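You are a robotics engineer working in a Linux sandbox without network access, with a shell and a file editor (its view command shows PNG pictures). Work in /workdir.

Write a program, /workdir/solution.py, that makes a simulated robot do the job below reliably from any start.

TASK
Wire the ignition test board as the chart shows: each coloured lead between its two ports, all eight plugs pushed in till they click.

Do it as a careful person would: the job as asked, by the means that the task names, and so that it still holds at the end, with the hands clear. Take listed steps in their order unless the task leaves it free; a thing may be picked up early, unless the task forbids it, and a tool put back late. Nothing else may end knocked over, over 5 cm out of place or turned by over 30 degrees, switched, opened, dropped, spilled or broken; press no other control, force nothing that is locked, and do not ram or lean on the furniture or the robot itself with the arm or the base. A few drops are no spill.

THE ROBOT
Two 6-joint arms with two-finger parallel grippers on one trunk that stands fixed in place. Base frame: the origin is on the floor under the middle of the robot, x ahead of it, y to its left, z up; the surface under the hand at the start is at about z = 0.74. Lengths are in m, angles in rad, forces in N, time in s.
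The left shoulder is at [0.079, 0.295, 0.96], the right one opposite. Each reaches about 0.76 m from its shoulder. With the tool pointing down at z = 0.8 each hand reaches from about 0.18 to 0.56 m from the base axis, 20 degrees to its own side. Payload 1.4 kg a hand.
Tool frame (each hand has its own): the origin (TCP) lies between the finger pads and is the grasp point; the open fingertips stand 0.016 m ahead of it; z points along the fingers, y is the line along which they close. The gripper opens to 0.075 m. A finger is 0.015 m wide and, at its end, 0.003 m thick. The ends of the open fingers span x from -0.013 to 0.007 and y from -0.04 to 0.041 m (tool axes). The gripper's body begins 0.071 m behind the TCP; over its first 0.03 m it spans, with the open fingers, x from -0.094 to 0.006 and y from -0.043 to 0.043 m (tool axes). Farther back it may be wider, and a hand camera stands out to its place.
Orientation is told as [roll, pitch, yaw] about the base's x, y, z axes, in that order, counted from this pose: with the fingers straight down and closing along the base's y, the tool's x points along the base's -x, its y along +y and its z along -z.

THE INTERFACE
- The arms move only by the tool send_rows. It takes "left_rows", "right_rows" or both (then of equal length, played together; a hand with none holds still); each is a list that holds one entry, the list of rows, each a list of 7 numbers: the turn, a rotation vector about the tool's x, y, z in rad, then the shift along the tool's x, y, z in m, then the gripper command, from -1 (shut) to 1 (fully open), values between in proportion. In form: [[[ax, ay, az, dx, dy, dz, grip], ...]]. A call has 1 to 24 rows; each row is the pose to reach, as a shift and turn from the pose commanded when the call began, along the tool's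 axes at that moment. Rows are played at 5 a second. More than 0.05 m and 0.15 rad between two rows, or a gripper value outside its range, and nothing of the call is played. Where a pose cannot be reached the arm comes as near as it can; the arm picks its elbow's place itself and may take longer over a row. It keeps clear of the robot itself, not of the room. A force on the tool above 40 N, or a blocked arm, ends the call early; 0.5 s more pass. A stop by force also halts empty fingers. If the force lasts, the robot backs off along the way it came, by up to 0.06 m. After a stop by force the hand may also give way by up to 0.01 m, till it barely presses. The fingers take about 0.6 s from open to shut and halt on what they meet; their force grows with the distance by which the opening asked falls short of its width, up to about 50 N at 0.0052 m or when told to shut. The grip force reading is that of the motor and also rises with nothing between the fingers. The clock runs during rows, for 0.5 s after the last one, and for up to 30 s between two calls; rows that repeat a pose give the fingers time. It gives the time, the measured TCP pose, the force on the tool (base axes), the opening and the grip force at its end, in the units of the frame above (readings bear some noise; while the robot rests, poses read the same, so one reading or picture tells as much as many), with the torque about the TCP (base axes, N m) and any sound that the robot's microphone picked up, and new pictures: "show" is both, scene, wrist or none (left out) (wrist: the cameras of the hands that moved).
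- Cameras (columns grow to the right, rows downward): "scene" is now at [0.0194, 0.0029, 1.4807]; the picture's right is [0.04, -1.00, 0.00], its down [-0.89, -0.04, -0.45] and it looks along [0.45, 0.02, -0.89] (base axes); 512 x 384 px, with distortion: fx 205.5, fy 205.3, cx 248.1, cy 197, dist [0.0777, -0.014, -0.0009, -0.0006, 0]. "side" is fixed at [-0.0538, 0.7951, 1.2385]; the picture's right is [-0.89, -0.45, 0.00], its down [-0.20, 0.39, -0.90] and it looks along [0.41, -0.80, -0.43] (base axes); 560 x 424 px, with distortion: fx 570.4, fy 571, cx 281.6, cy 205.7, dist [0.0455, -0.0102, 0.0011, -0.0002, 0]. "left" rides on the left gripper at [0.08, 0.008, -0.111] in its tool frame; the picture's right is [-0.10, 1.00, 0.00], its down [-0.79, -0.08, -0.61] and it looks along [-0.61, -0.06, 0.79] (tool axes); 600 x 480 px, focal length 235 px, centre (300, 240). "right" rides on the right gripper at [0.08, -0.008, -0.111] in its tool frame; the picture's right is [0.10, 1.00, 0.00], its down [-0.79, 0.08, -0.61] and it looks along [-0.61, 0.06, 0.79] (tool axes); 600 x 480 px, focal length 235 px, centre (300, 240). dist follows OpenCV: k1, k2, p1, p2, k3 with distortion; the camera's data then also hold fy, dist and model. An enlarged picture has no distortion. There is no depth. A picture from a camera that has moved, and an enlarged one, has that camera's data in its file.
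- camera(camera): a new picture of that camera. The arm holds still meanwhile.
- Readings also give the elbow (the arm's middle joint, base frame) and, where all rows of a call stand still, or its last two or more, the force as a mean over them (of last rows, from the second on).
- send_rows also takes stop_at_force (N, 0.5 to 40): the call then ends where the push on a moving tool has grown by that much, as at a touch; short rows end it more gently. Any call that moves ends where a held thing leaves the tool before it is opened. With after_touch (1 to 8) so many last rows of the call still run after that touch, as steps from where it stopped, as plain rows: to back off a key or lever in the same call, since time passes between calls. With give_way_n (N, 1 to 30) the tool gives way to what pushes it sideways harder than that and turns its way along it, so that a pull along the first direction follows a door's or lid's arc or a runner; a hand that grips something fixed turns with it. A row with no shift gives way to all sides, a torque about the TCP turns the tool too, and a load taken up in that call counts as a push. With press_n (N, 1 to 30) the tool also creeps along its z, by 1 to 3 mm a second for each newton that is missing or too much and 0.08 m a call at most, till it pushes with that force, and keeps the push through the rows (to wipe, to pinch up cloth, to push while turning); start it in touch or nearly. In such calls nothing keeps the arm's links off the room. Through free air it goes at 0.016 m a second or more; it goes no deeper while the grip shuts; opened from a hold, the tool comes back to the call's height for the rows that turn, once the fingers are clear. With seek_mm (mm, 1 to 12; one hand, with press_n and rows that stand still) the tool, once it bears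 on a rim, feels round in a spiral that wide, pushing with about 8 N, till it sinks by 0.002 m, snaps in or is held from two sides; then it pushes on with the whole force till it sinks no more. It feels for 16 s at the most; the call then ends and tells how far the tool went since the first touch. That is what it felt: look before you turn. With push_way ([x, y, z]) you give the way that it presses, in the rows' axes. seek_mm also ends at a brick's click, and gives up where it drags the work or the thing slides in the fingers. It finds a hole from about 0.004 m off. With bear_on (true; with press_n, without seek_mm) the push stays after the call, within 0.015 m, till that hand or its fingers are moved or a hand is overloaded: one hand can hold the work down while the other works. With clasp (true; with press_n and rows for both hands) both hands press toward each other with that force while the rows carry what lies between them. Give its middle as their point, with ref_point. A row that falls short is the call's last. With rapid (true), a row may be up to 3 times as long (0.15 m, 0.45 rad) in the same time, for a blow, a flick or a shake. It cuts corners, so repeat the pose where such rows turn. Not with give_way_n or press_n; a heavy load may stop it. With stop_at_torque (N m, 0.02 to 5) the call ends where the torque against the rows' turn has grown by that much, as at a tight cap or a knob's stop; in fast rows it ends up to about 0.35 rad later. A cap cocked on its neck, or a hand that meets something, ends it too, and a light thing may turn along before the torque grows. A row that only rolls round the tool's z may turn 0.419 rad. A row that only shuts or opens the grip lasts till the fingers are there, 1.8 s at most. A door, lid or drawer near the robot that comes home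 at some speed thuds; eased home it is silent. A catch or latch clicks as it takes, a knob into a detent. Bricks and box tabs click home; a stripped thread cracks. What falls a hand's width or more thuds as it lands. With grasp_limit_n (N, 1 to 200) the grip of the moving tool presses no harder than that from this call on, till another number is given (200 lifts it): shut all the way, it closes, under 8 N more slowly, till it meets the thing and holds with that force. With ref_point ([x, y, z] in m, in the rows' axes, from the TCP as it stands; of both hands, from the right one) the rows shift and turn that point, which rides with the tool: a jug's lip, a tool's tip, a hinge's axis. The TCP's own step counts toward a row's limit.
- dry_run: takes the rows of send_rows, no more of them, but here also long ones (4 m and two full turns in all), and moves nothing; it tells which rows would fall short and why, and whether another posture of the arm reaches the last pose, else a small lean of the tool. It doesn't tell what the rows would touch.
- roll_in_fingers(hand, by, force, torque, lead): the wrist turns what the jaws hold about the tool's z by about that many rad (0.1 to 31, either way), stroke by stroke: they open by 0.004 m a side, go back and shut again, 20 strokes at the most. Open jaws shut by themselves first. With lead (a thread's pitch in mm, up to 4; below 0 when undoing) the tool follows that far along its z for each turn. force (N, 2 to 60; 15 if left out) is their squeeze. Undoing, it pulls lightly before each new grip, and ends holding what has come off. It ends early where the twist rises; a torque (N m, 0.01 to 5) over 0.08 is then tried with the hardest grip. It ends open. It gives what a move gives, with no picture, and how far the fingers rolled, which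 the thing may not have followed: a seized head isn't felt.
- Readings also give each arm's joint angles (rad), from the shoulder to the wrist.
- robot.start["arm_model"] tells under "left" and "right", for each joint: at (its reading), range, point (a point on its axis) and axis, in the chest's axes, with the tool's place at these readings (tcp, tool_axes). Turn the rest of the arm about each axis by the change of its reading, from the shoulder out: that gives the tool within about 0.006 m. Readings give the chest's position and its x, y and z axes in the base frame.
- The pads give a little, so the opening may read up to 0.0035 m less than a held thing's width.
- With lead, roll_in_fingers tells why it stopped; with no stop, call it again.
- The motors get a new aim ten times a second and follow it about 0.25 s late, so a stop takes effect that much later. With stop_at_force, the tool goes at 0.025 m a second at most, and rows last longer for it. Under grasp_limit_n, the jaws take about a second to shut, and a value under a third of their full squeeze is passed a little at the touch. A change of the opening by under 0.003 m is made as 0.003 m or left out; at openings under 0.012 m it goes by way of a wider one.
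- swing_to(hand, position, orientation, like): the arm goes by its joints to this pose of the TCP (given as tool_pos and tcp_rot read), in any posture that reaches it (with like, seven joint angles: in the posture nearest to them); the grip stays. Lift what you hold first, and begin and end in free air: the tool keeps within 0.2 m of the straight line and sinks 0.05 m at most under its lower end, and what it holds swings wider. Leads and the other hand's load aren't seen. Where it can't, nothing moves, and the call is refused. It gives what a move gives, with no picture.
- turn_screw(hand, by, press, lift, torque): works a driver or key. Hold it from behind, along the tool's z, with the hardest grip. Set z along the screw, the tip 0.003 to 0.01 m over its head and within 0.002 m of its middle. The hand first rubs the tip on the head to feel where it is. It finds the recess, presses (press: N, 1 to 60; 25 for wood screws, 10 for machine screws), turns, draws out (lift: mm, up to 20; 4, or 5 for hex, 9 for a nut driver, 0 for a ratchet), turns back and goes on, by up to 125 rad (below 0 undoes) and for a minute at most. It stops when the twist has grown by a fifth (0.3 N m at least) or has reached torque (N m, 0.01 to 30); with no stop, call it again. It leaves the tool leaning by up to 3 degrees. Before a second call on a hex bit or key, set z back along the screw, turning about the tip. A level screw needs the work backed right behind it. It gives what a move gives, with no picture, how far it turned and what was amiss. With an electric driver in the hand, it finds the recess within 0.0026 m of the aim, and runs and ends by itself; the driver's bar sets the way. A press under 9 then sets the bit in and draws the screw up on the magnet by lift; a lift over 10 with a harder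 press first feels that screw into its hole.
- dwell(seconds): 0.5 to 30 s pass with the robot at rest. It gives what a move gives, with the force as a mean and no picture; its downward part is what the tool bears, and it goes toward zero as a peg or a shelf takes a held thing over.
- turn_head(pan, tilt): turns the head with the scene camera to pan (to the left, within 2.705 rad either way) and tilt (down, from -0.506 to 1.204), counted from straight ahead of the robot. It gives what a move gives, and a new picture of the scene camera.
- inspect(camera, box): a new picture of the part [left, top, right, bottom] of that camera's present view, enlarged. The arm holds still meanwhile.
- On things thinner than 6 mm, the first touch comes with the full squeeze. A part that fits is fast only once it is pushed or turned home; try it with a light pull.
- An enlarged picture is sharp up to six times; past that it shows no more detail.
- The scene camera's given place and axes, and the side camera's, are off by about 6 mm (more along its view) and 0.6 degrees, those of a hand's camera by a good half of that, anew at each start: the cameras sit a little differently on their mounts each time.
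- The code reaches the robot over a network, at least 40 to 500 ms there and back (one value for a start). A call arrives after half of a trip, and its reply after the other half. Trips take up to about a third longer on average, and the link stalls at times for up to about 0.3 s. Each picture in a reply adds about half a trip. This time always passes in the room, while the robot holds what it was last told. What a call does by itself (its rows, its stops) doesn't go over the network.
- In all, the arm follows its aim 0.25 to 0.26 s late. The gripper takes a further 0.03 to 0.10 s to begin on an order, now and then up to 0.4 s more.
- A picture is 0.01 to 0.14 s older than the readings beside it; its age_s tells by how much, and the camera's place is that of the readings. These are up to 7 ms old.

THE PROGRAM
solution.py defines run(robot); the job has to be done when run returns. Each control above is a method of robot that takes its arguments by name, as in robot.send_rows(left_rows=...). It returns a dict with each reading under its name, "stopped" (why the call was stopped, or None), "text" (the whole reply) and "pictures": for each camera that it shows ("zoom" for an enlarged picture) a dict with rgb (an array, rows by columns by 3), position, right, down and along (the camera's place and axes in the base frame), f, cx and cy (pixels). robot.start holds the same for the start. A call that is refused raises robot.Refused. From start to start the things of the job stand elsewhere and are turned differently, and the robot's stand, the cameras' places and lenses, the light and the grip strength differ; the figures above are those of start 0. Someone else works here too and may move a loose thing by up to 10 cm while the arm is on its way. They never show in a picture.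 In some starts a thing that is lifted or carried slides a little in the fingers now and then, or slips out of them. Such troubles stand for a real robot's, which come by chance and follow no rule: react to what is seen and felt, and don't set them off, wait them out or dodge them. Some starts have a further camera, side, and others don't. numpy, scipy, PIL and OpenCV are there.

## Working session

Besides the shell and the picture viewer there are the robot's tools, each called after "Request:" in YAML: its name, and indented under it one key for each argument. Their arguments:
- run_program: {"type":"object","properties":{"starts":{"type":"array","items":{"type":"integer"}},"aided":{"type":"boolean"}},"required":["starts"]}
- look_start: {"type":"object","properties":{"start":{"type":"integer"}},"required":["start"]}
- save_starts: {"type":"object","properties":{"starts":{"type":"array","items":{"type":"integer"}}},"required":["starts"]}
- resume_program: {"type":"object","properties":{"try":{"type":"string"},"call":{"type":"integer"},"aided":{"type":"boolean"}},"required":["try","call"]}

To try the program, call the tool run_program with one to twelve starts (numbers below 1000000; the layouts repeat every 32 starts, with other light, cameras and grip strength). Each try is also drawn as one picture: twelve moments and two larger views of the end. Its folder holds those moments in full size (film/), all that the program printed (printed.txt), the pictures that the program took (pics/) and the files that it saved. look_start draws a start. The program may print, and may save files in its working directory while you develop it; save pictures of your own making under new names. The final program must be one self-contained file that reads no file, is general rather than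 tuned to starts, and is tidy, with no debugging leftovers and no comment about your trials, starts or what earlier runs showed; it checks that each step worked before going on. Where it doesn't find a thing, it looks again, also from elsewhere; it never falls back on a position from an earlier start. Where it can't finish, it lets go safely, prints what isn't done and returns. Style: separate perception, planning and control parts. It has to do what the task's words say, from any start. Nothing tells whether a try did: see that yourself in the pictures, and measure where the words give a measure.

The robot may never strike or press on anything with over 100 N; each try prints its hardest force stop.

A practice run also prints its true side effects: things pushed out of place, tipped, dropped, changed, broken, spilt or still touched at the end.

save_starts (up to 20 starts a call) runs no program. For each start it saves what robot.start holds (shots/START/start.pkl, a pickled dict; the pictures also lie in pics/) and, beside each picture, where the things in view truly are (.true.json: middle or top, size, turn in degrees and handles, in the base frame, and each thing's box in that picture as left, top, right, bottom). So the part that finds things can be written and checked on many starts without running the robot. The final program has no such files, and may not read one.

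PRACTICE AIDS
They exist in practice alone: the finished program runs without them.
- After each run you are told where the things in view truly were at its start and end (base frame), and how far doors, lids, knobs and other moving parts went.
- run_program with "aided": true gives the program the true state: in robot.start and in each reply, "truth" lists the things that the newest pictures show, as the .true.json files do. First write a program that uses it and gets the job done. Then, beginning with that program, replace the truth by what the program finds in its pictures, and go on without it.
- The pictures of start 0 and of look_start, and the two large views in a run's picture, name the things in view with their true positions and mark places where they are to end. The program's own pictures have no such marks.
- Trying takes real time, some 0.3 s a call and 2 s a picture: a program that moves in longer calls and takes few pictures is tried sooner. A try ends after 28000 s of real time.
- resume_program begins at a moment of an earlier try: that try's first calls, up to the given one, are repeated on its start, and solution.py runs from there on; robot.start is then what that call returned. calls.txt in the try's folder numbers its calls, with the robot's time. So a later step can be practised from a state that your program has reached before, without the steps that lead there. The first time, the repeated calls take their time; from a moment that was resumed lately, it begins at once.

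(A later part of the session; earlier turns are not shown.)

```bash
cd /workdir; sed -n 1,290p src/f_job.py
```

```text
NO_RUN_UP = np.zeros(3)
RUN_UP, MOST_GAP = 0.013, 0.0046
TOUCHING, HELD_UP = 0.018, 0.032
LIGHT_PUSH, FIRM_PUSHES = 8, (22, 26, 28)
MOST_SETBACKS = 40


def plug_surroundings(plug, margin):
    corners = np.array([[x, y, z] for x in (-1, 1) for y in (-1, 1) for z in (-1, 1)]) * margin
    return np.r_[plug.tip + corners, plug.at(-0.036) + corners]


def park(arm, swivel=0.5):
    """Hold the hand up and aside, where it hides nothing from the head, looking this far outward."""
    outward = np.sign(arm.chain.points[0, 1])
    goal = pose_for(USUAL_HOLD, upright(np.array([0.36, 0.47 * outward, 1.0])), -pointing(swivel * outward, 0))
    rise = max(0.97 - arm.tool[2, 3], 0)
    try:
        arm.travel([shifted(arm.tool, rise * UP), goal] if rise > 0.01 else [goal], 0.048)
    except Setback:
        if arm.tool[2, 3] < 0.88:
            arm.withdraw([0.1 * UP])
        arm.astray = True
    if arm.astray:
        arm.swing(goal)


class Transfer:
    """One hand takes one plug and seats it, or lays it down in a better place.

    held is the plug in the tool frame; side is where the camera stands once it is upright.
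    free_wrist holds the wrist's joints as they stood before the hand came down.
    """

    def __init__(self, arm, planner, move, ports, anchor):
        self.arm, self.planner, self.board = arm, planner, planner.board
        self.move, self.ports, self.anchor = move, ports, anchor
        self.hole, self.first_seen = self.board.ports.get(move.port), move.plug.middle
        self.standing = self.board.port_holding(move.plug) is not None
        self.held = self.side = self.free_wrist = None
        self.pressed_dip, self.pushed_by, self.most_lean, self.opening = np.pi / 2, 0.0, np.pi, NARROW_OPENING
        arm.heard.clear()

    @property
    def clicked(self):
        return any("snap" in sound or "click" in sound for sound in self.arm.heard)

    @property
    def plug(self):
        return self.held.moved(self.arm.tool)

    @property
    def depth(self):
        """How deep the held plug's pin is in its hole; zero if it is elsewhere."""
        offset = self.plug.tip - self.hole
        return max(-offset[2], 0.0) if np.linalg.norm(offset[:2]) < 0.005 else 0.0

    # ---- Taking the plug -------------------------------------------------------------

    def expected(self, plug):
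        """How this plug will lie once the hand bears on the arch of its cable."""
        plug = flattened(plug, self.pressed_dip)
        return Plug(plug.at(self.pushed_by), plug.axis)

    def replan(self, plug):
        grasp = plan_grasp(self.arm.chain, self.board, self.expected(plug), self.most_lean)
        self.move = self.move._replace(plug=plug, grasp=grasp or self.move.grasp)
        if grasp is None:
            raise Setback("the %s plug lies out of reach" % self.move.colour)

    def over_plug(self, standoff):
        """The tool's pose for the planned grasp, drawn back by this much."""
        _, held, side = self.move.grasp
        return shifted(pose_for(held, self.expected(self.move.plug), side), standoff * side)

    def sight(self):
        """Find the plug with the hand's camera, near where it was last seen; also gives its crowding."""
        arm, board, colour, last = self.arm, self.board, self.move.colour, self.move.plug
        flat, offsets = len(self.ports) == 2, np.arange(-0.14, 0.14, PLAN_STEP)
        plan = grid(offsets, offsets) + np.r_[last.middle[:2], board.ground(last.middle) + 0.007]
        seen = find_plugs([arm.camera.moved(arm.tool)], board, colour, plan, *((0, 0.12) if flat else (0.3, 0.4)))
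        seen = [(np.linalg.norm(s.plug.middle - last.middle) + 0.1 * (s.plug.axis @ last.axis < 0.3), s)
                for s in seen if board.port_holding(s.plug) not in board.seated]
        distance, sighting = min(seen, key=lambda item: item[0], default=(np.inf, None))
        if distance < 0.14:
            view, slack = arm.zoom_on(plug_surroundings(sighting.plug, 0.008)), 0.15 if flat else 0.4
            plug = measure_plug(view, colour, sighting.plug, (0.002, 0.012), slack)
            if plug is not None:
                return plug, sighting.crowding
        plug = measure_plug(arm.zoom_on(plug_surroundings(last, 0.018)), colour, last, (0.007, 0.012), 0.5)
        if plug is None and distance >= 0.14:
            self.planner.empty_places.append(self.first_seen)
            raise Setback("the %s plug was not under the hand" % colour)
        return plug or sighting.plug, 1.0

    def hover(self):
        """Bring the camera over the plug and turn the hand to suit it, following it if it has been moved."""
        arm = self.arm
        arm.opening = 0.06
        for attempt in range(6):
            last, goal = self.move.plug, shifted(self.over_plug(0.04), 0.015 * UP)
            near = np.linalg.norm(goal[:3, 3] - arm.tool[:3, 3]) < 0.12
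            arm.travel([shifted(goal, (0.02 if near else 0.09) * UP), goal])
            arm.locate(self.board, True)
            plug, crowded = (last, 0.0) if self.standing else self.sight()
            stayed = np.linalg.norm(plug.middle - last.middle) < 0.03
            if stayed and attempt > 1 and plug.axis @ last.axis > 0.9:
                self.move = self.move._replace(plug=plug)
            else:
                self.replan(plug)
            goal, self.free_wrist = self.over_plug(0), arm.angles[3:]
            if stayed and angle_between(arm.tool, goal) < 0.3:
                self.opening = ROOMY_OPENING if abs(goal[2, 1]) < 0.13 and crowded < 0.2 else NARROW_OPENING
                return
        raise Setback("the %s plug does not stay put" % self.move.colour)

    def step_in(self, standoff):
        """Move the open fingers to this distance over the plug, and look at it again.

        The hand turns only while it is well off the table.  Gives how far the wrist has since
        given way, which it does where the hand bears on something.
        """
        arm, (_, held, side), plug = self.arm, self.move.grasp, self.move.plug
        aloft = standoff > 0.02
        arm.opening = 0.04 if aloft else self.opening
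        if aloft and arm.wrist_turn(self.over_plug(0)) > 0.025:
            arm.nudge_to(self.over_plug(0), RUN_UP * side, standoff * side)
            self.free_wrist = arm.angles[3:]
        else:
            arm.nudge_by(apply(self.over_plug(standoff), held.grip) - apply(arm.tool, held.grip), held.grip,
                         RUN_UP * side if standoff > 0 else NO_RUN_UP)
        if self.standing:
            self.locate()
        else:
            view = arm.zoom_on(plug_surroundings(plug, 0.006))
            plug = (measure_plug(view, self.move.colour, plug, (0.0015, 0.002), 0.15)
                    or measure_plug(view, self.move.colour, plug, (0.006, 0.008), 0.4))
            if plug is None:
                self.planner.empty_places.append(self.first_seen)
                raise Setback("lost sight of the %s plug" % self.move.colour)
            self.move = self.move._replace(plug=plug)
        given = np.inf if arm.leaning else np.abs(arm.angles[3:] - self.free_wrist).max()
        if standoff > 0 and given < TOUCHING:
            arm.learn()
        return given

    def miss(self, plug):
        """How far this plug is from its place between the fingers: ahead, aside and below."""
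        held = self.move.grasp.held
        offset = apply(inverse(self.arm.tool), plug.grip) - held.grip
        return np.array([held.axis, [0, 1, 0], -held.camera_side]) @ offset

    def descend(self, room):
        """Lower the open fingers round the plug, looking after each step, till they are there or held up.

        Gives how far the plug was pushed ahead in the step that brought them down.
        """
        for standoff, tolerances in ((0.024, (0.006, 0.006, 0.008)), (0.009, (0.003, 0.45 * room, 0.005))):
            for _ in range(3):
                if self.step_in(standoff) > HELD_UP:
                    return 0.0
                if (np.abs(self.miss(self.expected(self.move.plug)) - [0, 0, standoff]) < tolerances).all():
                    break
        pushes = []
        for most_gap in (0.0015, 0.003, MOST_GAP):
            given = self.step_in(-0.002)
            ahead, aside, gap = self.miss(self.move.plug)
            pushes, self.pushed_by = pushes + [self.pushed_by + ahead], 0.0
            there = gap < (MOST_GAP if given > TOUCHING else most_gap) and abs(ahead) < 0.0045
            if there or given > HELD_UP or abs(aside) > room + 0.001:
                break
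        return pushes[0]

    def close_in(self, particular):
        """Bring the open fingers round the plug and tell whether they can take it; if not, learn from it."""
        room, lean = self.opening / 2 - BODY_RADIUS, self.move.grasp.held.lean
        pushed_by = self.descend(room)
        plug = self.move.plug
        (ahead, aside, gap), lying = self.miss(plug), plug.moved(inverse(self.arm.tool))
        least_lean = min(lean - 0.08, LEAST_LEAN + 0.04) - 0.2 * (not particular)
        if (gap < MOST_GAP and abs(aside) < room + 0.001 and -0.0045 < ahead < (0.0045 if particular else 0.0065)
                and abs(lying.axis[1]) < 0.45 and lying.lean > least_lean):
            return True
        if gap > MOST_GAP and abs(aside) < room + 0.001 and lying.lean > lean - 0.04:
            self.most_lean = lean - 0.06
        if len(self.ports) == 1 and plug.axis[2] > -0.8:
            self.pressed_dip, self.pushed_by = np.arcsin(-plug.axis[2]), np.clip(pushed_by, 0, 0.008)
        return False

    def pick(self):
        """Take the plug and lift it, unless it already stands in its port."""
        arm = self.arm
        for particular in (True, True, False):
            self.hover()
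            if self.close_in(particular):
                break
            arm.withdraw([0.035 * self.move.grasp.side])
            self.replan(self.move.plug)
        else:
            raise Setback("could not get the fingers round the %s plug" % self.move.colour)
        lying = self.move.plug.moved(inverse(arm.tool))
        axis = unit(lying.axis * [1, 0, 1])
        arm.grip(0.0)
        self.check_grip()
        self.held = Plug(lying.grip * [1, 0, 1] + GRIP_BEHIND_FACE * axis, axis)
        if self.standing:
            self.side = unit(self.move.grasp.side * [1, 1, 0])
            self.locate()
        else:
            arm.withdraw([0.05 * UP], 0.02)
        self.check_hold()

    def check_grip(self):
        if not 0.008 < self.arm.width < 0.0128:
            raise Setback("the %s hand does not hold a plug" % self.arm.hand)

    def check_hold(self):
        """Measure the plug in the hand anew; gives how far its tip has moved there."""
        self.check_grip()
        before = self.held
        held, share = measure_held(self.arm.zoom(plug_surroundings(before, 0.004)), before)
        if share < 0.3:
            raise Setback("the plug is not to be seen in the hand")
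        self.held = held
        return np.linalg.norm(held.tip - before.tip)

    def fit_to_seat(self):
        held = self.held
        return LEAST_LEAN < held.lean < 1.05 and 0.004 < (held.face - TOE) @ held.axis < 0.019

    # ---- Seating it ------------------------------------------------------------------

    def locate(self, rough=False):
        """Find the hand's place by the board, if need be from a little higher and, in free air, farther back."""
        for _ in range(3):
            if self.arm.locate(self.board, rough) or self.clicked:
                return
            self.arm.withdraw([0.012 * UP + (0.025 * self.side if rough else 0)])
        raise Setback("the %s hand's camera does not recognise the board" % self.arm.hand)

    def carry(self):
        """Stand the plug upright and bring it over its port from the front, in a posture fit for pushing."""
        arm, held = self.arm, self.held
        stands = plan_stands(arm.chain, self.board, self.move.port, held)
        if not stands:
            raise Setback("port %s is out of reach" % self.move.port)
        sunk = upright(self.hole - DETENT_DEPTH * UP)
        self.side = next((stand.side for force in (24, 18) for stand in stands[:5]
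                          if arm.could_press(pose_for(held, sunk, stand.side), -force * UP, held.face)), stands[0].side)
        trailing = self.anchor if len(self.ports) == 2 else None
        arm.travel([self.planner.approach(self.move, held, self.side, trailing),
                    pose_for(held, upright(self.hole + 0.03 * UP), self.side)], 0.03)
        self.check_grip()
        self.locate(True)
        self.check_hold()

    def line_up(self, target):
        """Bring the upright pin to just over the target."""
        arm = self.arm
        for attempt in range(10):
            if not self.fit_to_seat():
                raise Setback("the plug sits badly in the hand")
            plug = self.plug
            miss, height = np.linalg.norm((plug.tip - target)[:2]), plug.tip[2] - target[2]
            tilt = np.linalg.norm(plug.axis[:2])
            if miss < 0.0009 + 0.00008 * attempt and height < 0.007 and tilt < 0.04:
                if self.check_hold() < 0.001:
                    return
                continue
            if tilt > (0.02 if height > 0.012 else 0.04):
                arm.nudge_to(pose_for(self.held, upright(target + 0.007 * UP), self.side), RUN_UP * UP)
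            else:
                aim = target + (0.006 if height > 0.012 else 0.0035) * UP
                arm.nudge_by(aim - plug.tip, self.held.tip, RUN_UP * UP)
            self.check_grip()
            self.locate()
            if self.plug.tip[2] > target[2] + 0.0008:
                arm.learn()

    def push(self, force, depth, rows):
        """Push straight down on the plug, whose pin should come to this depth, and see where it got to.

        Where the robot's own body is in the way of the command, the push slants away from it.
        """
        arm = self.arm
        rest = shifted(arm.tool, (self.hole[2] - depth - self.plug.tip[2]) * UP)
        pushes = [-force * share * (UP + slant * self.side)
                  for share, slant in ((1, 0), (1, 0.12), (0.85, 0.15), (0.7, 0.15))]
        if force > LIGHT_PUSH:
            pushes[0] = next((push for push in pushes[:-1] if arm.could_press(rest, push, self.held.face)), pushes[-1])
```

```bash
cd /workdir; sed -n 290,545p src/f_job.py
```

```text
            pushes[0] = next((push for push in pushes[:-1] if arm.could_press(rest, push, self.held.face)), pushes[-1])
        arm.press(rest, pushes[0], self.held.face, rows)
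        self.check_grip()
        self.locate()
        if not self.clicked:
            self.check_hold()

    def enter(self):
        """Set the tip on the hole and push lightly; where it stays on the rim, try along the line of sight."""
        arm = self.arm
        for short in np.array([0.8, 2.2, -0.8, 0.8, 3.4, -2.2]) * MM:
            target = self.hole + short * self.side
            self.line_up(target)
            for run_up in (RUN_UP * UP, NO_RUN_UP):
                arm.nudge_by(target - 0.003 * UP - self.plug.tip, self.held.tip, run_up)
                self.locate()
                if self.plug.tip[2] < target[2]:
                    break
            if self.plug.tip[2] < target[2] + 0.001 and np.linalg.norm((self.plug.tip - target)[:2]) < 0.003:
                self.push(LIGHT_PUSH, 0.005, 3)
                if self.depth > 0.0028:
                    return
            arm.nudge_by(target + 0.005 * UP - self.plug.tip, self.held.tip, RUN_UP * UP)
            self.locate()
            self.check_hold()
        raise Setback("the pin did not find its hole")

    def push_home(self):
        """Push harder each time till the plug clicks, and once more if it then seems short; tell whether it is home."""
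        for force in FIRM_PUSHES:
            if self.depth < 0.0028 or (self.held.face - TOE) @ self.held.axis < 0.002:
                break
            if not self.clicked:
                self.push(force, DETENT_DEPTH, 14)
            if self.clicked:
                if self.depth < PIN_LENGTH + 0.0002:
                    self.push(force, PIN_LENGTH, 14)
                break
        return self.depth > PIN_LENGTH - (0.0007 if self.clicked else 0.0004)

    def pull_out(self):
        """Draw the pin straight up out of its hole, harder each time."""
        arm, rest = self.arm, shifted(self.arm.tool, 0.03 * UP)
        for force in (0, 6, 12, 18):
            arm.press(rest, force * UP, self.held.face, 3)
            if self.plug.tip[2] > self.board.top + 0.006:
                return arm.heard.clear()
        self.held = None
        raise Setback("the plug sticks in port %s" % self.move.port)

    def seat(self):
        """Bring the plug into its port.  One that goes in but does not click is left there, to be gripped anew."""
        for attempt in range(2):
            brought = attempt > 0 or self.side is None
            if brought:
                self.carry()
                self.enter()
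            if self.push_home():
                self.board.seated.add(self.move.port)
            if self.move.port in self.board.seated or brought and self.depth > 0.006:
                self.held = None
                self.arm.grip(NARROW_OPENING)
                self.arm.withdraw([-0.085 * self.arm.tool[:3, 2]])
                return
            self.pull_out()
        raise Setback("the plug did not click")

    # ---- Laying it down --------------------------------------------------------------

    def lay_down(self):
        arm, move, anchor = self.arm, self.move, self.anchor
        if anchor is None:
            anchor = move.plug.middle - SHORTEST_LEAD * unit(move.plug.axis * [1, 1, 0])
        goal = self.planner.resting_place(move, self.held, anchor, self.ports)
        if self.side is not None:
            self.pull_out()
            arm.travel([self.planner.approach(move, self.held, self.side, None)], 0.03)
        arm.travel([shifted(goal, 0.06 * UP), shifted(goal, 0.02 * UP)], 0.03)
        arm.locate(self.board, True)
        arm.nudge_to(goal, NO_RUN_UP)
        self.held = None

    def clear_off(self):
        """Put down what the hand still holds, and park it."""
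        arm = self.arm
        for _ in range(3):
            try:
                if self.held is not None and arm.width > 0.002:
                    self.lay_down()
                if arm.opening < NARROW_OPENING:
                    arm.grip(ROOMY_OPENING)
                    arm.withdraw([-0.04 * arm.tool[:3, 2]])
                return park(arm)
            except Setback as trouble:
                print("While clearing off:", trouble)

    def carry_out(self):
        try:
            self.pick()
            if self.move.port and self.fit_to_seat():
                self.seat()
        finally:
            self.clear_off()


class Job:
    """The wiring, from the first look to the last."""

    def __init__(self, robot):
        self.robot = robot
        self.arms = {hand: Arm(robot, hand) for hand in ("left", "right")}
        self.board = self.scene = self.planner = None
        self.wires = {}

    def open_ports(self, colour):
        return [port for port, wire in self.wires.items() if wire == colour and port not in self.board.seated]

    def scene_zoom(self, frame, xs, ys, zs):
        corners = apply(frame, [[x, y, z] for x in xs for y in ys for z in zs])
        return View(self.robot.inspect(camera="scene", box=self.scene.box(corners))["pictures"]["zoom"])

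    def find_board(self):
        for pan, tilt in ((0, 1.05), (0.25, 0.95), (-0.25, 0.95), (0, 0.8)):
            self.scene = View(self.robot.turn_head(pan=pan, tilt=tilt)["pictures"]["scene"])
            frame = spot_board(self.scene)
            if frame is None:
                continue
            try:
                self.wires = self.wires or read_chart(self.scene_zoom(frame, (0.2, 0.33), (-0.21, 0.21), (0.05, 0.2)))
                halves = [self.scene_zoom(frame, (-0.05, 0.05), ys, (0,)) for ys in ((-0.03, 0.27), (-0.27, 0.03))]
                return Board(halves, frame)
            except Setback as trouble:
                print("Looking again:", trouble)
        raise Setback("the board and its chart were not found")

    def prepare(self):
        for arm in self.arms.values():
            for swivel in (0.1, -0.25, 0.5, -0.5):
                park(arm, swivel)
                if arm.learn_mount():
                    break
        self.board = self.find_board()
        self.planner = Planner({hand: arm.chain for hand, arm in self.arms.items()}, self.board)

    def head_views(self, xs):
        return [self.scene_zoom(self.board.frame, xs, ys, (-PORT_HEIGHT,)).moved(self.board.scene_error)
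                for ys in ((-0.04, 0.33), (-0.33, 0.04))]

    def hand_views(self, arm):
        """Pictures of half the board and the table before it, taken from above by a hand's camera."""
        middle = 0.15 * np.sign(arm.chain.points[0, 1])
        try:
            arm.travel([pose(np.diag([-1.0, 1.0, -1.0]), self.board.point([-0.11, middle, 0.17]))])
            arm.locate(self.board, True)
            return [arm.zoom_on(self.board.point(grid(xs, [middle - 0.17, middle + 0.17], -PORT_HEIGHT)))
                    for xs in ((-0.24, -0.08), (-0.12, 0.1))]
        finally:
            park(arm)

    def standing_plugs(self, views, colour, least_score):
        """The plugs that seem to stand in an open port of their colour without having clicked."""
        holes = [self.board.ports[port] for port in self.open_ports(colour)]
        return [Sighting(Plug(hole + 0.0055 * UP, -UP), 1.0, None, 0.0) for hole in holes if any(
            standing_score(clearest(views, hole), colour, hole + height * UP) > least_score
            for height in (0.0055, 0.011, 0.0))]

    def lying_plugs(self, views, colour, xs):
        """The plugs of a colour that lie in this strip of the table."""
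        board = self.board
        plan = board.point(grid(np.arange(*xs, PLAN_STEP), np.arange(-0.35, 0.35, PLAN_STEP), 0.007 - PORT_HEIGHT))
        taken = [board.ports[port] + 0.012 * UP for port in board.seated]
        taken += [sighting.plug.middle for sighting in self.standing_plugs(views, colour, 1.0)]
        sightings = find_plugs(views, board, colour, plan, self.planner.usual_dip(colour, self.open_ports(colour)), 0.1)
        return [self.planner.corrected(colour, s) for s in sightings if not self.planner.mistaken(s.plug) and all(
            np.linalg.norm(np.cross(middle - s.plug.middle, unit(s.plug.middle - views[0].eye))) > 0.02
            for middle in taken)]

    def loose_plugs(self, views, colour, xs, least_score=1.0):
        """The plugs of a colour that have yet to be seated."""
        lying = self.lying_plugs(views, colour, xs)
        return (lying + self.standing_plugs(views, colour, least_score))[:len(self.open_ports(colour))]

    def check_seated(self, views):
        """Count a port as open again if no plug shows in it and one too many lies loose."""
        for port in sorted(self.board.seated):
            hole, colour = self.board.ports[port], self.wires[port]
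            if (standing_score(clearest(views, hole), colour, hole) < 1
                    and len(self.lying_plugs(views, colour, (-0.27, 0.04))) > len(self.open_ports(colour))):
                print("Port %s has lost its plug." % port)
                self.board.seated.remove(port)

    def survey(self):
        """Check the seated plugs, and find the others of each unfinished lead, looking again where need be."""
        views = self.head_views((-0.25, 0.05))
        self.check_seated(views)
        found = {colour: self.loose_plugs(views, colour, (-0.27, 0.04))
                 for colour in COLOURS if self.open_ports(colour)}
        if not all(found.values()):
            behind = self.head_views((-0.06, 0.24))
            found = {colour: found[colour] or self.loose_plugs(behind, colour, (-0.04, 0.24)) for colour in found}
        if found and not any(found.values()):
            above = [self.hand_views(arm) for arm in self.arms.values()]
            for colour in found:
                options = [self.loose_plugs(half, colour, (-0.27, 0.12)) for half in above]
                options.append(self.loose_plugs(views, colour, (-0.27, 0.04), 0.55))
                found[colour] = max(options, key=lambda sightings: sum(s.score for s in sightings))
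        return found

    def choose(self, loose):
        moves = [move for colour, sightings in loose.items()
                 for move in self.planner.lead_moves(colour, sightings, self.open_ports(colour))]
        if not moves:
            raise Setback("no loose plug was seen within reach")
        return min(moves, key=lambda move: move.cost)

    def other_end(self, move, loose):
        """Where the other end of the moved lead is, if that is known."""
        ends = [self.board.ports[port] for port in self.board.seated if self.wires[port] == move.colour]
        ends += [s.plug.middle for s in loose[move.colour] if s.plug is not move.plug]
        return ends[0] if ends else None

    def wire(self):
        setbacks = 0
        while setbacks < MOST_SETBACKS:
            transfer = None
            try:
                loose = self.survey()
                if not loose:
                    return
                move = self.choose(loose)
                transfer = Transfer(self.arms[move.hand], self.planner, move, self.open_ports(move.colour),
                                    self.other_end(move, loose))
                transfer.carry_out()
            except Setback as trouble:
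                print("Setback:", trouble)
            if transfer is None:
                setbacks += 8
                self.planner.empty_places.clear()
            elif transfer.move.port not in self.board.seated:
                setbacks += 1
                self.planner.failures.append(transfer.move)


def run(robot):
    job = Job(robot)
    try:
        job.prepare()
    except Setback as trouble:
        print("Nothing is wired:", trouble)
        return
    job.wire()
    undone = [port for colour in COLOURS for port in job.open_ports(colour)]
    if undone:
        print("Not done:", ", ".join("%s plug in port %s" % (job.wires[port], port) for port in undone))
    else:
        print("All eight plugs have clicked into their ports.")
```

```bash
cd /workdir; cat src/d_plan.py
```

```text
# ======================================================================================
# Planning
# ======================================================================================

class Chain:
    """The kinematics of one arm, from the robot's own model of it.

    offset is how far the wrist was last seen from where that model puts it.
    """

    def __init__(self, model, chest):
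        self.joints = [k for k, axis in enumerate(model["axis"]) if np.any(axis)]
        self.home, self.limits, points, axes = (
            np.array(model[key], float)[self.joints] for key in ("at", "range", "point", "axis"))
        self.points, self.axes = apply(chest, points), unit(axes) @ chest[:3, :3].T
        self.tool = chest @ pose(Rotation.from_matrix(np.transpose(model["tool_axes"])).as_matrix(), model["tcp"])
        self.offset = np.zeros(3)

    def forward(self, angles):
        """The tool's pose, and each joint's point and axis."""
        motion, points, axes = np.eye(4), [], []
        for point, axis, angle in zip(self.points, self.axes, angles - self.home):
            points.append(apply(motion, point))
            axes.append(motion[:3, :3] @ axis)
            motion = motion @ twist(np.r_[axis * angle, 0, 0, 0], point)
        return motion @ self.tool, np.array(points), np.array(axes)

    def tool_at(self, angles):
        return self.forward(angles)[0]

    def within(self, angles):
        return np.clip(angles, self.limits[:, 0] + 0.025, self.limits[:, 1] - 0.025)

    def jacobian(self, angles, tool_point):
        """How a point that rides with the tool moves with each joint."""
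        tool, points, axes = self.forward(angles)
        return np.cross(axes, apply(tool, tool_point) - points).T

    def solve(self, goal, angles, margin=0.0, rigour=0.2):
        """The joint angles nearest to these that reach the goal, and what is left over.

        rigour is the length in m that a miss of one radian counts as.
        """
        low, high = self.limits[:, 0] + margin, self.limits[:, 1] - margin
        angles = np.clip(angles, low, high)
        for _ in range(25):
            tool, points, axes = self.forward(angles)
            grip = apply(tool, GRIP_POINT)
            miss = np.r_[apply(goal, GRIP_POINT) - grip, rigour * turn_vector(goal[:3, :3] @ tool[:3, :3].T)]
            slopes = np.r_[np.cross(axes, grip - points).T, rigour * axes.T]
            for _ in range(2):
                step = np.linalg.solve(slopes.T @ slopes + 2e-3 * rigour ** 2 * np.eye(len(angles)), slopes.T @ miss)
                slopes[:, ((angles <= low) & (step < 0)) | ((angles >= high) & (step > 0))] = 0
            angles = np.clip(angles + step * min(1, 0.5 / max(np.abs(step).max(), 1e-9)), low, high)
            if np.abs(step).max() < 2e-5:
                break
        return angles, np.linalg.norm(miss)

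    def nearest(self, goal, angles):
        """Joint angles for the goal; where a joint's stop is in the way, the turn gives."""
        angles, miss = self.solve(goal, angles, 0.045)
        return angles if miss < 1e-4 else self.solve(goal, angles, 0.045, 0.03)[0]

    def path(self, first, last, stride):
        """Joint angles from first to last in steps that make a row each.

        The hand turns as the joints would, and the grip goes straight if it smoothly can.
        """
        start, end = (apply(self.tool_at(angles), GRIP_POINT) for angles in (first, last))
        for straight in (True, False):
            count = max(1, int(np.linalg.norm(end - start) / stride))
            for _ in range(6):
                steps = list(np.linspace(first, last, count + 1))
                for k in range(1, count * straight):
                    rotation = self.tool_at(steps[k])[:3, :3]
                    grip = start + k / count * (end - start)
                    steps[k] = self.nearest(pose(rotation, grip - rotation @ GRIP_POINT), steps[k])
                poses = [self.tool_at(angles) for angles in steps]
                worst = max(np.abs(np.diff(steps, axis=0)).max() / (8 * stride),
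                            *(row_share(a, b, stride) for a, b in zip(poses, poses[1:])))
                if worst <= 1:
                    return steps[1:]
                count = min(max(count + 1, int(count * worst * 1.05)), 96)
        raise Setback("there is no smooth way for the arm")


def row_share(first, second, stride):
    """The step between two poses as a share of what one row may take."""
    return max(np.linalg.norm(second[:3, 3] - first[:3, 3]) / stride, angle_between(first, second) / 0.14)


def pose_for(held, plug, side):
    """The tool's pose in which the held plug is this one, with the camera to that side of it."""
    side = unit(side - plug.axis * (side @ plug.axis))
    rotation = (np.c_[plug.axis, side, np.cross(plug.axis, side)]
                @ np.array([held.axis, held.camera_side, np.cross(held.axis, held.camera_side)]))
    return pose(rotation, plug.face - rotation @ held.face)


def flattened(plug, dip):
    """The plug let down about its tip to this dip, if it dips more."""
    if -plug.axis[2] <= np.sin(dip):
        return plug
    axis = pointing(np.arctan2(plug.axis[1], plug.axis[0]), dip)
    return Plug(plug.tip - PIN_LENGTH * axis, axis)


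def upright(tip):
    return Plug(tip + PIN_LENGTH * UP, -UP)


FINGER_EDGES = np.array(
    [HEEL + share * (np.array([-0.094, 0, -0.046]) - HEEL) + [0, side * (0.012 + 0.031 * share), 0]
     for share in np.linspace(0, 1, 13) for side in (-1, 1)] + [TOE + [0, side * 0.012, 0] for side in (-1, 1)])
HAND_BULK = np.array(
    [(x, y, z) for x, z in ((-0.094, -0.075), (-0.094, -0.1), (0.006, -0.055), (-0.08, -0.15), (-0.08, -0.2),
                            (-0.01, -0.2)) for y in (-0.043, 0, 0.043)]
    + [(x, y, z) for x in (0.06, 0.1) for y in (-0.03, 0.03) for z in (-0.09, -0.135)])
WRIST_MOTOR_LENGTH, WRIST_MOTOR_RADIUS = 0.06, 0.034


def headroom(board, tool):
    """The least height of the hand's bulk, and of its fingers' edges, over what is under them.

    The edges are allowed for a tilt that is a little off.  Other things stand beside the board.
    """
    bulk, edges = apply(tool, HAND_BULK), apply(tool, FINGER_EDGES)
    beside = np.abs(board.local(bulk)[:, 1]) > PLATE_SIDE + 0.04
    floor = np.where(beside, TABLE_Z + 0.08, board.obstacles(bulk, 0.008))
    allowance = 0.045 * np.maximum(HEEL[0] - FINGER_EDGES[:, 0], 0) + board.obstacles(edges, 0.006)
    return (bulk[:, 2] - floor).min(), (edges[:, 2] - allowance).min()


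def ease(chain, board, goal):
    """How far the joints stay from their stops, the elbow from straight, the hand from the robot's own
    platform and the wrist's motor from the board in this true pose; below zero if it is out of reach."""
    angles, miss = chain.solve(shifted(goal, -chain.offset), chain.home)
    if miss > 1e-3:
        return -miss
    _, (_, shoulder, elbow, wrist, motor, _), axes = chain.forward(angles)
    bend = np.arccos(np.clip(unit(elbow - shoulder) @ unit(wrist - elbow), -1, 1))
    underside = (motor + chain.offset + np.outer([0, 0.5, 1], WRIST_MOTOR_LENGTH * axes[4])
                 - WRIST_MOTOR_RADIUS * unit(UP - axes[4] * axes[4, 2]))
    x, _, z = apply(goal, np.r_[HAND_BULK, FINGER_EDGES]).T
    room = min(np.maximum(x - PLATFORM_FRONT, z - PLATFORM_TOP).min(),
               (underside[:, 2] - board.obstacles(underside, 0.02)).min())
    return min(*(angles - chain.limits[:, 0]), *(chain.limits[:, 1] - angles), max(bend - 0.42, 0), 8 * room)


def strain(slack):
    """The cost of working with so little ease."""
    return np.inf if slack < 0.05 else 4 * ramp(-slack, -0.3, 0) ** 2


Grasp = namedtuple("Grasp", "cost held side")

# Holds and their costs.  Those with a small lean, or by the plug's front, serve only to lay it elsewhere.
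LYING_HOLDS = [(cost, hold_at(np.radians(lean))) for lean, cost in (
    (33, 0), (36, 0.1), (31, 0.15), (40, 0.3), (28, 0.4), (47, 0.7), (25, 0.9), (15, 8), (5, 8.2), (-8, 8.5), (-20, 9))]
LYING_HOLDS += [(cost, hold_at(np.radians(lean), 0.005)) for lean, cost in ((5, 9.2), (-8, 9.5), (-20, 10))]
STANDING_HOLDS = [(cost, hold_at(np.radians(lean))) for lean, cost in ((47, 0), (40, 0.2), (33, 0.5), (25, 1.5))]
ROLLS = (0, 6, -6, 12, -12, 20, -20, 30, -30, 45, -45, 65, -65, 90, -90, 130, -130)


def plan_grasp(chain, board, plug, most_lean=np.pi):
    """The best way to take a plug, or None.  One whose fingers may brush something is the last resort."""
    sunk = board.ground(plug.middle) + resting_height(np.arcsin(-plug.axis[2])) - plug.middle[2]
    plug = Plug(plug.face + (sunk if -0.003 < sunk < 0.01 else 0) * UP, plug.axis)
    standing = plug.axis[2] < -0.95
    above = -board.frame[:3, 0] if standing else UP
    above = unit(above - plug.axis * (above @ plug.axis))
    options = [Grasp(cost + 0.012 * abs(roll), held, turn(plug.axis * np.radians(roll)) @ above)
               for cost, held in (STANDING_HOLDS if standing else LYING_HOLDS) for roll in ROLLS
               if held.lean < most_lean]
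    best = Grasp(np.inf, None, None)
    for cost, held, side in sorted(options, key=lambda option: option.cost):
        if cost >= best.cost:
            break
        tool = pose_for(held, plug, side)
        bulk, edges = headroom(board, tool)
        cost += 3 * ramp(-bulk, -0.015, -0.002) + np.interp(-edges, [0.0005, 0.003, 0.004, 0.025], [0, 1.5, 12, 40])
        if bulk > 0.002 and edges > -0.025 and cost < best.cost:
            cost += strain(min(ease(chain, board, tool), ease(chain, board, shifted(tool, 0.025 * side)) + 0.05))
            if cost < best.cost:
                best = Grasp(cost, held, side)
    return best if best.held else None


def plan_stands(chain, board, port, held=USUAL_HOLD):
    """The ways to hold a plug over a port, the best first."""
    options = []
    for yaw in np.radians([0, 12, -12, 24, -24, 36, -36]):
        side = turn(yaw * UP) @ -board.frame[:3, 0]
        slack = min(ease(chain, board, pose_for(held, upright(board.ports[port] + height * UP), side))
                    for height in (-0.045, 0.03))
        askew = np.arccos(side[:2] @ unit((chain.points[0] - board.ports[port])[:2]))
        options.append(Grasp(0.6 * abs(yaw) + askew ** 2 + strain(slack - 0.05), held, side))
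    return sorted((option for option in options if option.cost < np.inf), key=lambda option: option.cost)


Move = namedtuple("Move", "cost hand colour plug grasp port")


class Planner:
    """Chooses which plug goes where by which hand.

    failures are the moves that seated nothing; at empty_places a hand looked for a plug in vain.
    """

    def __init__(self, chains, board):
        self.chains, self.board = chains, board
        self.failures, self.empty_places, self.lengths, self._stands = [], [], {}, {}

    def stands(self, hand, port):
        key = (hand, port, *np.round(self.chains[hand].offset, 2))
        if key not in self._stands:
            self._stands[key] = plan_stands(self.chains[hand], self.board, port)
        return self._stands[key]

    def usual_dip(self, colour, ports):
        """A lead that rises from a port holds its loose plug up at the back, a short one more."""
        if len(ports) == 2:
            return 0.0
        return 0.3 if self.lengths.get(colour, SHORTEST_LEAD) < SHORTEST_LEAD + 0.04 else 0.08

    def ways(self, colour, plug, ports):
        """The ways to bring a plug to one of these ports; those with no port only move it."""
        begun = self.board.port_holding(plug)
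        for hand, chain in self.chains.items():
            grasp = plan_grasp(chain, self.board, plug)
            if grasp is None:
                continue
            cost = grasp.cost + 2.5 * sum(
                (move.hand, move.colour) == (hand, colour) and np.linalg.norm(move.plug.middle - plug.middle) < 0.05
                for move in self.failures)
            if not begun:
                yield Move(cost + 12, hand, colour, plug, grasp, None)
            for port in [begun] if begun else ports:
                for stand in self.stands(hand, port)[:1]:
                    yield Move(cost + stand.cost - 10 * bool(begun), hand, colour, plug, grasp, port)

    def mistaken(self, plug):
        """Whether what looks like this plug has twice turned out to be none."""
        return sum(np.linalg.norm(place - plug.middle) < 0.015 for place in self.empty_places) > 1

    def corrected(self, colour, sighting):
        """A sighting with the plug as a hand's camera saw it from near, if a try has failed there."""
        for move in reversed(self.failures):
            if move.colour == colour and np.linalg.norm(move.plug.middle - sighting.plug.middle) < 0.015:
                return sighting._replace(plug=move.plug)
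        return sighting

    def shove(self, move, free_end):
        """What speaks against a move in which the stiff lead pushes its free end along the table."""
        start, end = self.board.local([move.plug.middle, free_end])[:, 1]
        way, span = np.sign(end - start), np.linalg.norm(free_end - move.plug.middle) - 0.1
        push = max(span - way * (end - PORT_Y[move.port]), 0)
        return 25 * push + 120 * np.clip(way * end + push - 0.24, 0, push)

    def lead_moves(self, colour, sightings, ports):
        """The ways to go on with a lead.

        One that is begun is finished first.  Else it should lie on top, have its ports near
        together and be taken so that its other end is drawn after it rather than pushed.
        """
        if len(ports) == 1:
            rank = -30
        else:
            covered = len(sightings) < 2 or sightings[0].strand != sightings[1].strand
            rank = 6 * covered + 20 * abs(PORT_Y[ports[0]] - PORT_Y[ports[1]])
            if len(sightings) == 2:
                self.lengths.setdefault(colour, np.linalg.norm(sightings[0].plug.middle - sightings[1].plug.middle))
        taken = [self.board.port_holding(sighting.plug) for sighting in sightings]
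        for sighting in sightings:
            ends = [other.plug.middle for other in sightings if other is not sighting]
            ends.append(sighting.plug.at(-self.lengths.get(colour, SHORTEST_LEAD)))
            for move in self.ways(colour, sighting.plug, [port for port in ports if port not in taken]):
                cost = move.cost + rank + 5 * sighting.crowding
                if move.port and len(ports) == 2 and not any(taken):
                    cost += self.shove(move, ends[0])
                yield move._replace(cost=cost)

    def approach(self, move, held, side, anchor):
        """The pose before its port through which a held plug is brought.

        A lead's loose end trails after it, so it is drawn along in front of the board and
        a little past the port: that leaves the loose end well clear of the board.
        """
        board, hole = self.board, self.board.ports[move.port]
        ahead = board.frame[:3, :3]
        spots = [(0.08, 0), (0.05, 0)]
        if anchor is not None:
            way = np.sign((hole - anchor) @ ahead[:, 1])
            spots = [(before, way * past) for before in (0.125, 0.105, 0.08) for past in (0.07, 0.04)
                     if abs(PORT_Y[move.port] + way * past) < PLATE_SIDE] + spots
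        for before, past in spots:
            for swivel in (0, 0.4, -0.4, 0.8, -0.8):
                tool = pose_for(held, upright(hole + ahead @ [-before, past, 0.045]), turn(swivel * UP) @ side)
                if ease(self.chains[move.hand], board, tool) > 0.12 and headroom(board, tool)[0] > 0.002:
                    return tool
        return pose_for(held, upright(hole + 0.06 * UP), side)

    def resting_place(self, move, held, anchor, ports):
        """The tool's pose that lays the held plug where it is easy to take again.

        The lead is laid out at full stretch from the anchor, its other end, since a slack
        cable swings the plug round.  Even so it may swing a little.
        """
        board, chain, options = self.board, self.chains[move.hand], []
        span = self.lengths.get(move.colour, SHORTEST_LEAD) - 0.07 * (len(ports) == 1)
        dip = self.usual_dip(move.colour, ports)
        for heading in np.radians(np.arange(0, 360, 6)):
            for shrink in (1.0, 0.85, 0.7):
                middle = np.r_[anchor[:2] + shrink * span * pointing(heading, 0)[:2], TABLE_Z + resting_height(dip)]
                x, y, _ = board.local(middle)
                if not (-0.19 < x < -0.09 and abs(y) < 0.25):
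                    continue
                plugs = [Plug(middle + axis * BODY_LENGTH / 2, axis)
                         for axis in pointing(heading + np.array([0, -0.3, 0.3]), np.full(3, dip))]
                tool = pose_for(move.grasp.held, plugs[0], UP)
                lowest = apply(tool, [held.tip, held.grip - BODY_RADIUS * held.camera_side])[:, 2].min() - TABLE_Z
                tool = shifted(tool, (0.007 - min(lowest, *headroom(board, tool))) * UP)
                cost = strain(ease(chain, board, tool)) + 200 * max(tool[2, 3] - middle[2] - 0.03, 0)
                cost += 5 * np.linalg.norm(middle - move.plug.middle) + 25 * (1 - shrink)
                if cost < min((option[0] for option in options), default=np.inf):
                    again = [min([30] + [way.cost for way in self.ways(move.colour, plug, ports)]) for plug in plugs]
                    options.append((cost + np.mean(again), tool))
        if not options:
            return shifted(pose_for(move.grasp.held, move.plug, move.grasp.side), 0.012 * UP)
        return min(options, key=lambda option: option[0])[1]
```

```bash
cd /workdir; ls; ls -d runs/049* 2>/dev/null | head -20; cat dev/sheet2.py; cat dev/harness.py
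```

```text
dev
pics
runs
shots
solution.py
src
start0
runs/049_start332
runs/049_start333
runs/049_start334
runs/049_start335
runs/049_start336
runs/049_start337
runs/049_start338
runs/049_start339
runs/049_start340
runs/049_start341
import sys,glob,cv2,numpy as np,os
# sheet2.py RUNDIR cols w  n1 n2 ... (picture numbers)
d=glob.glob('/workdir/runs/'+sys.argv[1].replace('.','_start'))[0]; cols,w=int(sys.argv[2]),int(sys.argv[3]); ims=[]
for n in sys.argv[4:]:
    f=sorted(glob.glob(f'{d}/pics/{int(n):03d}_*.png'))
    if not f: continue
    i=cv2.resize(cv2.imread(f[0]),(w,int(w*.8)),interpolation=cv2.INTER_AREA); cv2.putText(i,os.path.basename(f[0])[:-4],(3,14),0,.5,(0,255,255),1); ims.append(i)
while len(ims)%cols: ims.append(ims[0]*0)
cv2.imwrite('/workdir/dev/out.png',np.vstack([np.hstack(ims[k:k+cols]) for k in range(0,len(ims),cols)]))


# ---- dev harness ----
import pickle as _pk, glob as _glob, time as _time, traceback as _tb, os as _os
def _pack(r):
    r=dict(r); r['pictures']={k:{**p,'rgb':cv2.imencode('.png',np.asarray(p['rgb'],np.uint8),[cv2.IMWRITE_PNG_COMPRESSION,1])[1]} for k,p in r.get('pictures',{}).items()}; return r
def _unpack(r):
    r=dict(r); r['pictures']={k:{**p,'rgb':cv2.imdecode(p['rgb'],1)} for k,p in r.get('pictures',{}).items()}; return r
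class Ended(BaseException): pass
class Proxy:
    def __init__(s,robot,old=None,upto=0,limit=10**9):
        s.robot,s.old,s.upto,s.limit=robot,old,upto,limit
        s.log=[old[0] if old else ('start',{},_pack(robot.start))]; s.start=_unpack(s.log[0][2]); s.last=s.start
        s.Refused=robot.Refused if robot else type('Refused',(Exception,),{})
    def __getattr__(s,name):
        def call(**kw):
            n=len(s.log)
            if n<=s.upto and n<len(s.old):
                assert s.old[n][0]==name,(n,s.old[n][0],name); s.log.append(s.old[n]); r=_unpack(s.old[n][2])
            else:
                if s.robot is None or n>s.limit: raise Ended()
                r=getattr(s.robot,name)(**kw); s.log.append((name,kw,_pack(r)))
            s.last=r
            if name in ('send_rows','swing_to'):
                x=[l for l in r['text'].split('\n') if l.strip() and not l.startswith(('left_','right_','chest','head pan','t:','left joints','right joints','stops so','hardest'))]
                if x: T('TXT',x)
            return r
        return call
PX=None; TR=[]; VERBOSE=False
def T(*a):
    s=f'{len(PX.log)-1:3d} '+' '.join(str(x) for x in a); TR.append(s)
    if VERBOSE: _bi.print(s)
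def _n(v,k=1e3,d=1): return '['+' '.join(f'{x*k:.{d}f}' for x in np.ravel(v))+']'
def _truth(colour,near):
    t=[x for x in PX.last.get('truth',[]) if x['name'].startswith(colour) and 'plug' in x['name']]
    if not t or JOB.board is None: return ''
    o=JOB.board.frame[:3,3]; true=np.round((o-[.4335,.065,.78])/.05)*.05+[.4335,.065,.78]
    p=JOB.board.local(near)+true; x=min(t,key=lambda x:np.linalg.norm(x['centre']-p))
    return f"truth-err{_n(p-x['centre'])} dip{90-x['tilt']}"
def _wrap(owner,name,after):
    f=owner[name] if isinstance(owner,dict) else getattr(owner,name)
    def g(*a,**k):
        r=f(*a,**k); after(r,*a,**k); return r
    if isinstance(owner,dict): owner[name]=g
    else: setattr(owner,name,g)
_G=globals(); JOB=None; ST={}
def _setjob(r,job,robot):
    global JOB; JOB=job
_wrap(Job,'__init__',_setjob)
def _pl(p): return f"{_n(JOB.board.local(p.middle))} hd{np.degrees(np.arctan2(p.axis[1],p.axis[0])):.0f} dip{np.degrees(np.arcsin(-p.axis[2])):.0f}"
_wrap(_G,'measure_fingers',lambda r,*a:T('fingers',None if r is None else _n(r)))
def _choose(r,job,loose):
    ST.update(move=r,tr=None); T('CHOOSE t=%.0f'%ST.get('t',0),r.hand,r.colour,r.port,round(r.cost,2),_pl(r.plug),_truth(r.colour,r.plug.at(-.006)),_gr(r.grasp,r.plug),'crowd',[round(float(s.crowding),1) for v in loose.values() for s in v])
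def _gr(g,p): return 'lean%.0f roll%.0f c%.1f'%(np.degrees(g.held.lean),np.degrees(np.arctan2(np.cross(UP,g.side)@p.axis,UP@g.side)),g.cost)
_wrap(Job,'choose',_choose)
_wrap(Transfer,'__init__',lambda r,s,*a:ST.update(tr=s))
_wrap(Transfer,'replan',lambda r,s,p:T(' replan',_gr(s.move.grasp,p)))
_wrap(Planner,'resting_place',lambda r,*a:T('REST',_n(JOB.board.local(r[:3,3])),_n(r[:3,0],1,2)))
_wrap(_G,'match_edges',lambda r,*a,**k:ST.update(share=max(r[1],ST.get('share',0))))
def _si_(r,v,c,h):
    sh=ST.pop('share',0); port=min(JOB.board.ports,key=lambda p:np.linalg.norm(JOB.board.ports[p]-h))
    if (r>1)!=(port in JOB.board.seated): T(' stands',c,port,round(float(r),2),_n(h[2]-JOB.board.top))
_wrap(_G,'standing_score',_si_)
_wrap(Job,'hand_views',lambda r,*j:T('HANDVIEWS'))
def _mp(r,view,colour,guess,*a):
    sh=ST.pop('share',0); ST.setdefault('fits',[]).append((len(PX.log)-1,view,r or guess,False)) if VERBOSE else None
    if r is None: return T('plug None',round(sh,2))
    tr=ST['tr']; h=tr.move.grasp.held; m=apply(inverse(tr.arm.tool),r.grip)-h.grip
    T(' plug',_pl(r),f'sh{sh:.2f}',_truth(colour,r.at(-.006)),'miss',_n([m@h.axis,m[1],m@h.camera_side]))
_wrap(_G,'measure_plug',_mp)
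def _mh(r,view,*a):
    ST.pop('share',0); arm=ST['tr'].arm; h=r[0]
    ST.setdefault('fits',[]).append((len(PX.log)-1,view,h,True)) if VERBOSE else None
    T(' held out%.1f deep%.1f y%.1f lean%.1f yaw%.1f'%((h.face-TOE)@h.axis*1e3,(h.face-HEEL)@h.camera_side*1e3,h.grip[1]*1e3,np.degrees(h.lean),57.3*h.axis[1]),f'sh{r[1]:.2f} w{arm.width*1e3:.1f}',_truth(ST['move'].colour,h.moved(arm.tool).at(-.006)))
_wrap(_G,'measure_held',_mh)
def _loc(r,arm,board,rough):
    s=''; tr=ST.get('tr')
    if tr and tr.held is not None and tr.side is not None:
        p=tr.plug; o=p.tip-board.ports[tr.move.port]; sd=tr.side
        s=f"tip{_n([o@sd,o@np.cross(UP,sd),o[2]])} tilt{_n(p.axis[:2],57.3)}"
    if rough or not r: s+=f" err{_n(arm.tool[:3,3]-arm.chain.tool_at(arm.angles)[:3,3])}{_n(turn_vector(arm.error[:3,:3]),57.3)}"
    T(' loc' if r else ' NOLOC',s)
_wrap(Arm,'locate',_loc)
_wrap(Arm,'press',lambda r,arm,rest,force,*a:T(' press %.0f'%-force[2],'slant%.1f'%np.linalg.norm(force[:2])))
_wrap(Arm,'could_press',lambda r,arm,rest,force,*a:None if r else T(' cannot %.0f'%-force[2],PX.last['text'].split('(',1)[1][7:60]))
_wrap(Transfer,'close_in',lambda r,s,p:T(' closein',r,'open%.0f'%(s.opening*1e3),_n(s.miss(s.move.plug)),'lean%.0f'%np.degrees(s.move.plug.moved(inverse(s.arm.tool)).lean),'given%.0f'%(1e3*np.abs(s.arm.angles[3:]-s.free_wrist).max())))
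_wrap(Arm,'_play',lambda r,*a:ST.update(t=PX.last['t']))
_wrap(Arm,'grip',lambda r,arm,o:T(' grip',o,arm.width))
_co=Transfer.clear_off
def _clear(self):
    import sys
    if isinstance(sys.exc_info()[1],Ended): return
    return _co(self)
Transfer.clear_off=_clear
_si=Setback.__init__
def _sb(self,*a): Exception.__init__(self,*a); T('SETBACK',*a)
Setback.__init__=_sb
_run=run
def print(*a,**k): _bi.print(*a,**k) if PX is None else T('PRINT',*a) if 'Setback' not in str(a[0]) else None
import builtins as _bi
def load_log(tag): return _pk.load(open(sorted(_glob.glob(f'/workdir/runs/'+(tag.replace('.','_start') if '.' in tag else tag+'*')+'/log2.pkl'))[0],'rb'))
def run(robot,resume=RESUME,limit=LIMIT):
    global PX
    if isinstance(resume,str):
        st=robot.start
        best=[]
        for d in sorted(_glob.glob(f'/workdir/runs/{resume}_*/log2.pkl')):
            ts={int(l.split()[0]):float(l.split()[1]) for l in open(_os.path.dirname(d)+'/calls.txt') if l[0].isdigit()}
            ns=[n for n,t in ts.items() if abs(t-st['t'])<0.35]
            L=_pk.load(open(d,'rb')) if ns else None
            for n in ns:
                if n>=len(L): continue
                r=next(e[2] for e in L[n::-1] if 'left_tool_pos' in e[2])
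                best.append((sum(np.abs(np.subtract(r[k],st[k])).sum() for k in ('left_tool_pos','right_tool_pos'))+.01*abs(ts[n]-st['t'])+(set(L[n][2].get('pictures',{}))!=set(st['pictures']))*.002,-n,d))
        _,n,d=min(best); resume=(d.split('/')[-2].replace('_start','.'),-n); _bi.print('resuming',resume,round(_,4))
    PX=Proxy(robot,load_log(resume[0]),resume[1],limit) if resume else Proxy(robot,limit=limit)
    try: _run(PX)
    except Ended: T('ended')
    except Exception: T(_tb.format_exc()[-500:] if "Setback" not in _tb.format_exc()[-200:] else "gave up"); _bi.print(TR[-1][-150:])
    finally:
        if JOB and JOB.board: _bi.print('seated',len(JOB.board.seated),'calls',len(PX.log),'setbacks',sum('SETBACK' in x for x in TR),'rests',sum('REST' in x for x in TR))
        if robot is not None:
            _pk.dump(PX.log,open('log2.pkl','wb')); open('trace.txt','w').write('\n'.join(TR)+'\n')
BLIND=[]
_lp=Job.loose_plugs
def _loose(self,views,colour,*a):
    if BLIND and len(PX.log)>BLIND[0] and views[0].eye[2]>1.3: return []
    r=_lp(self,views,colour,*a)
    if BLIND and len(PX.log)>BLIND[0]: T('found',colour,[_pl(s.plug)+_truth(colour,s.plug.at(-.006)) for s in r])
    return r
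Job.loose_plugs=_loose
```

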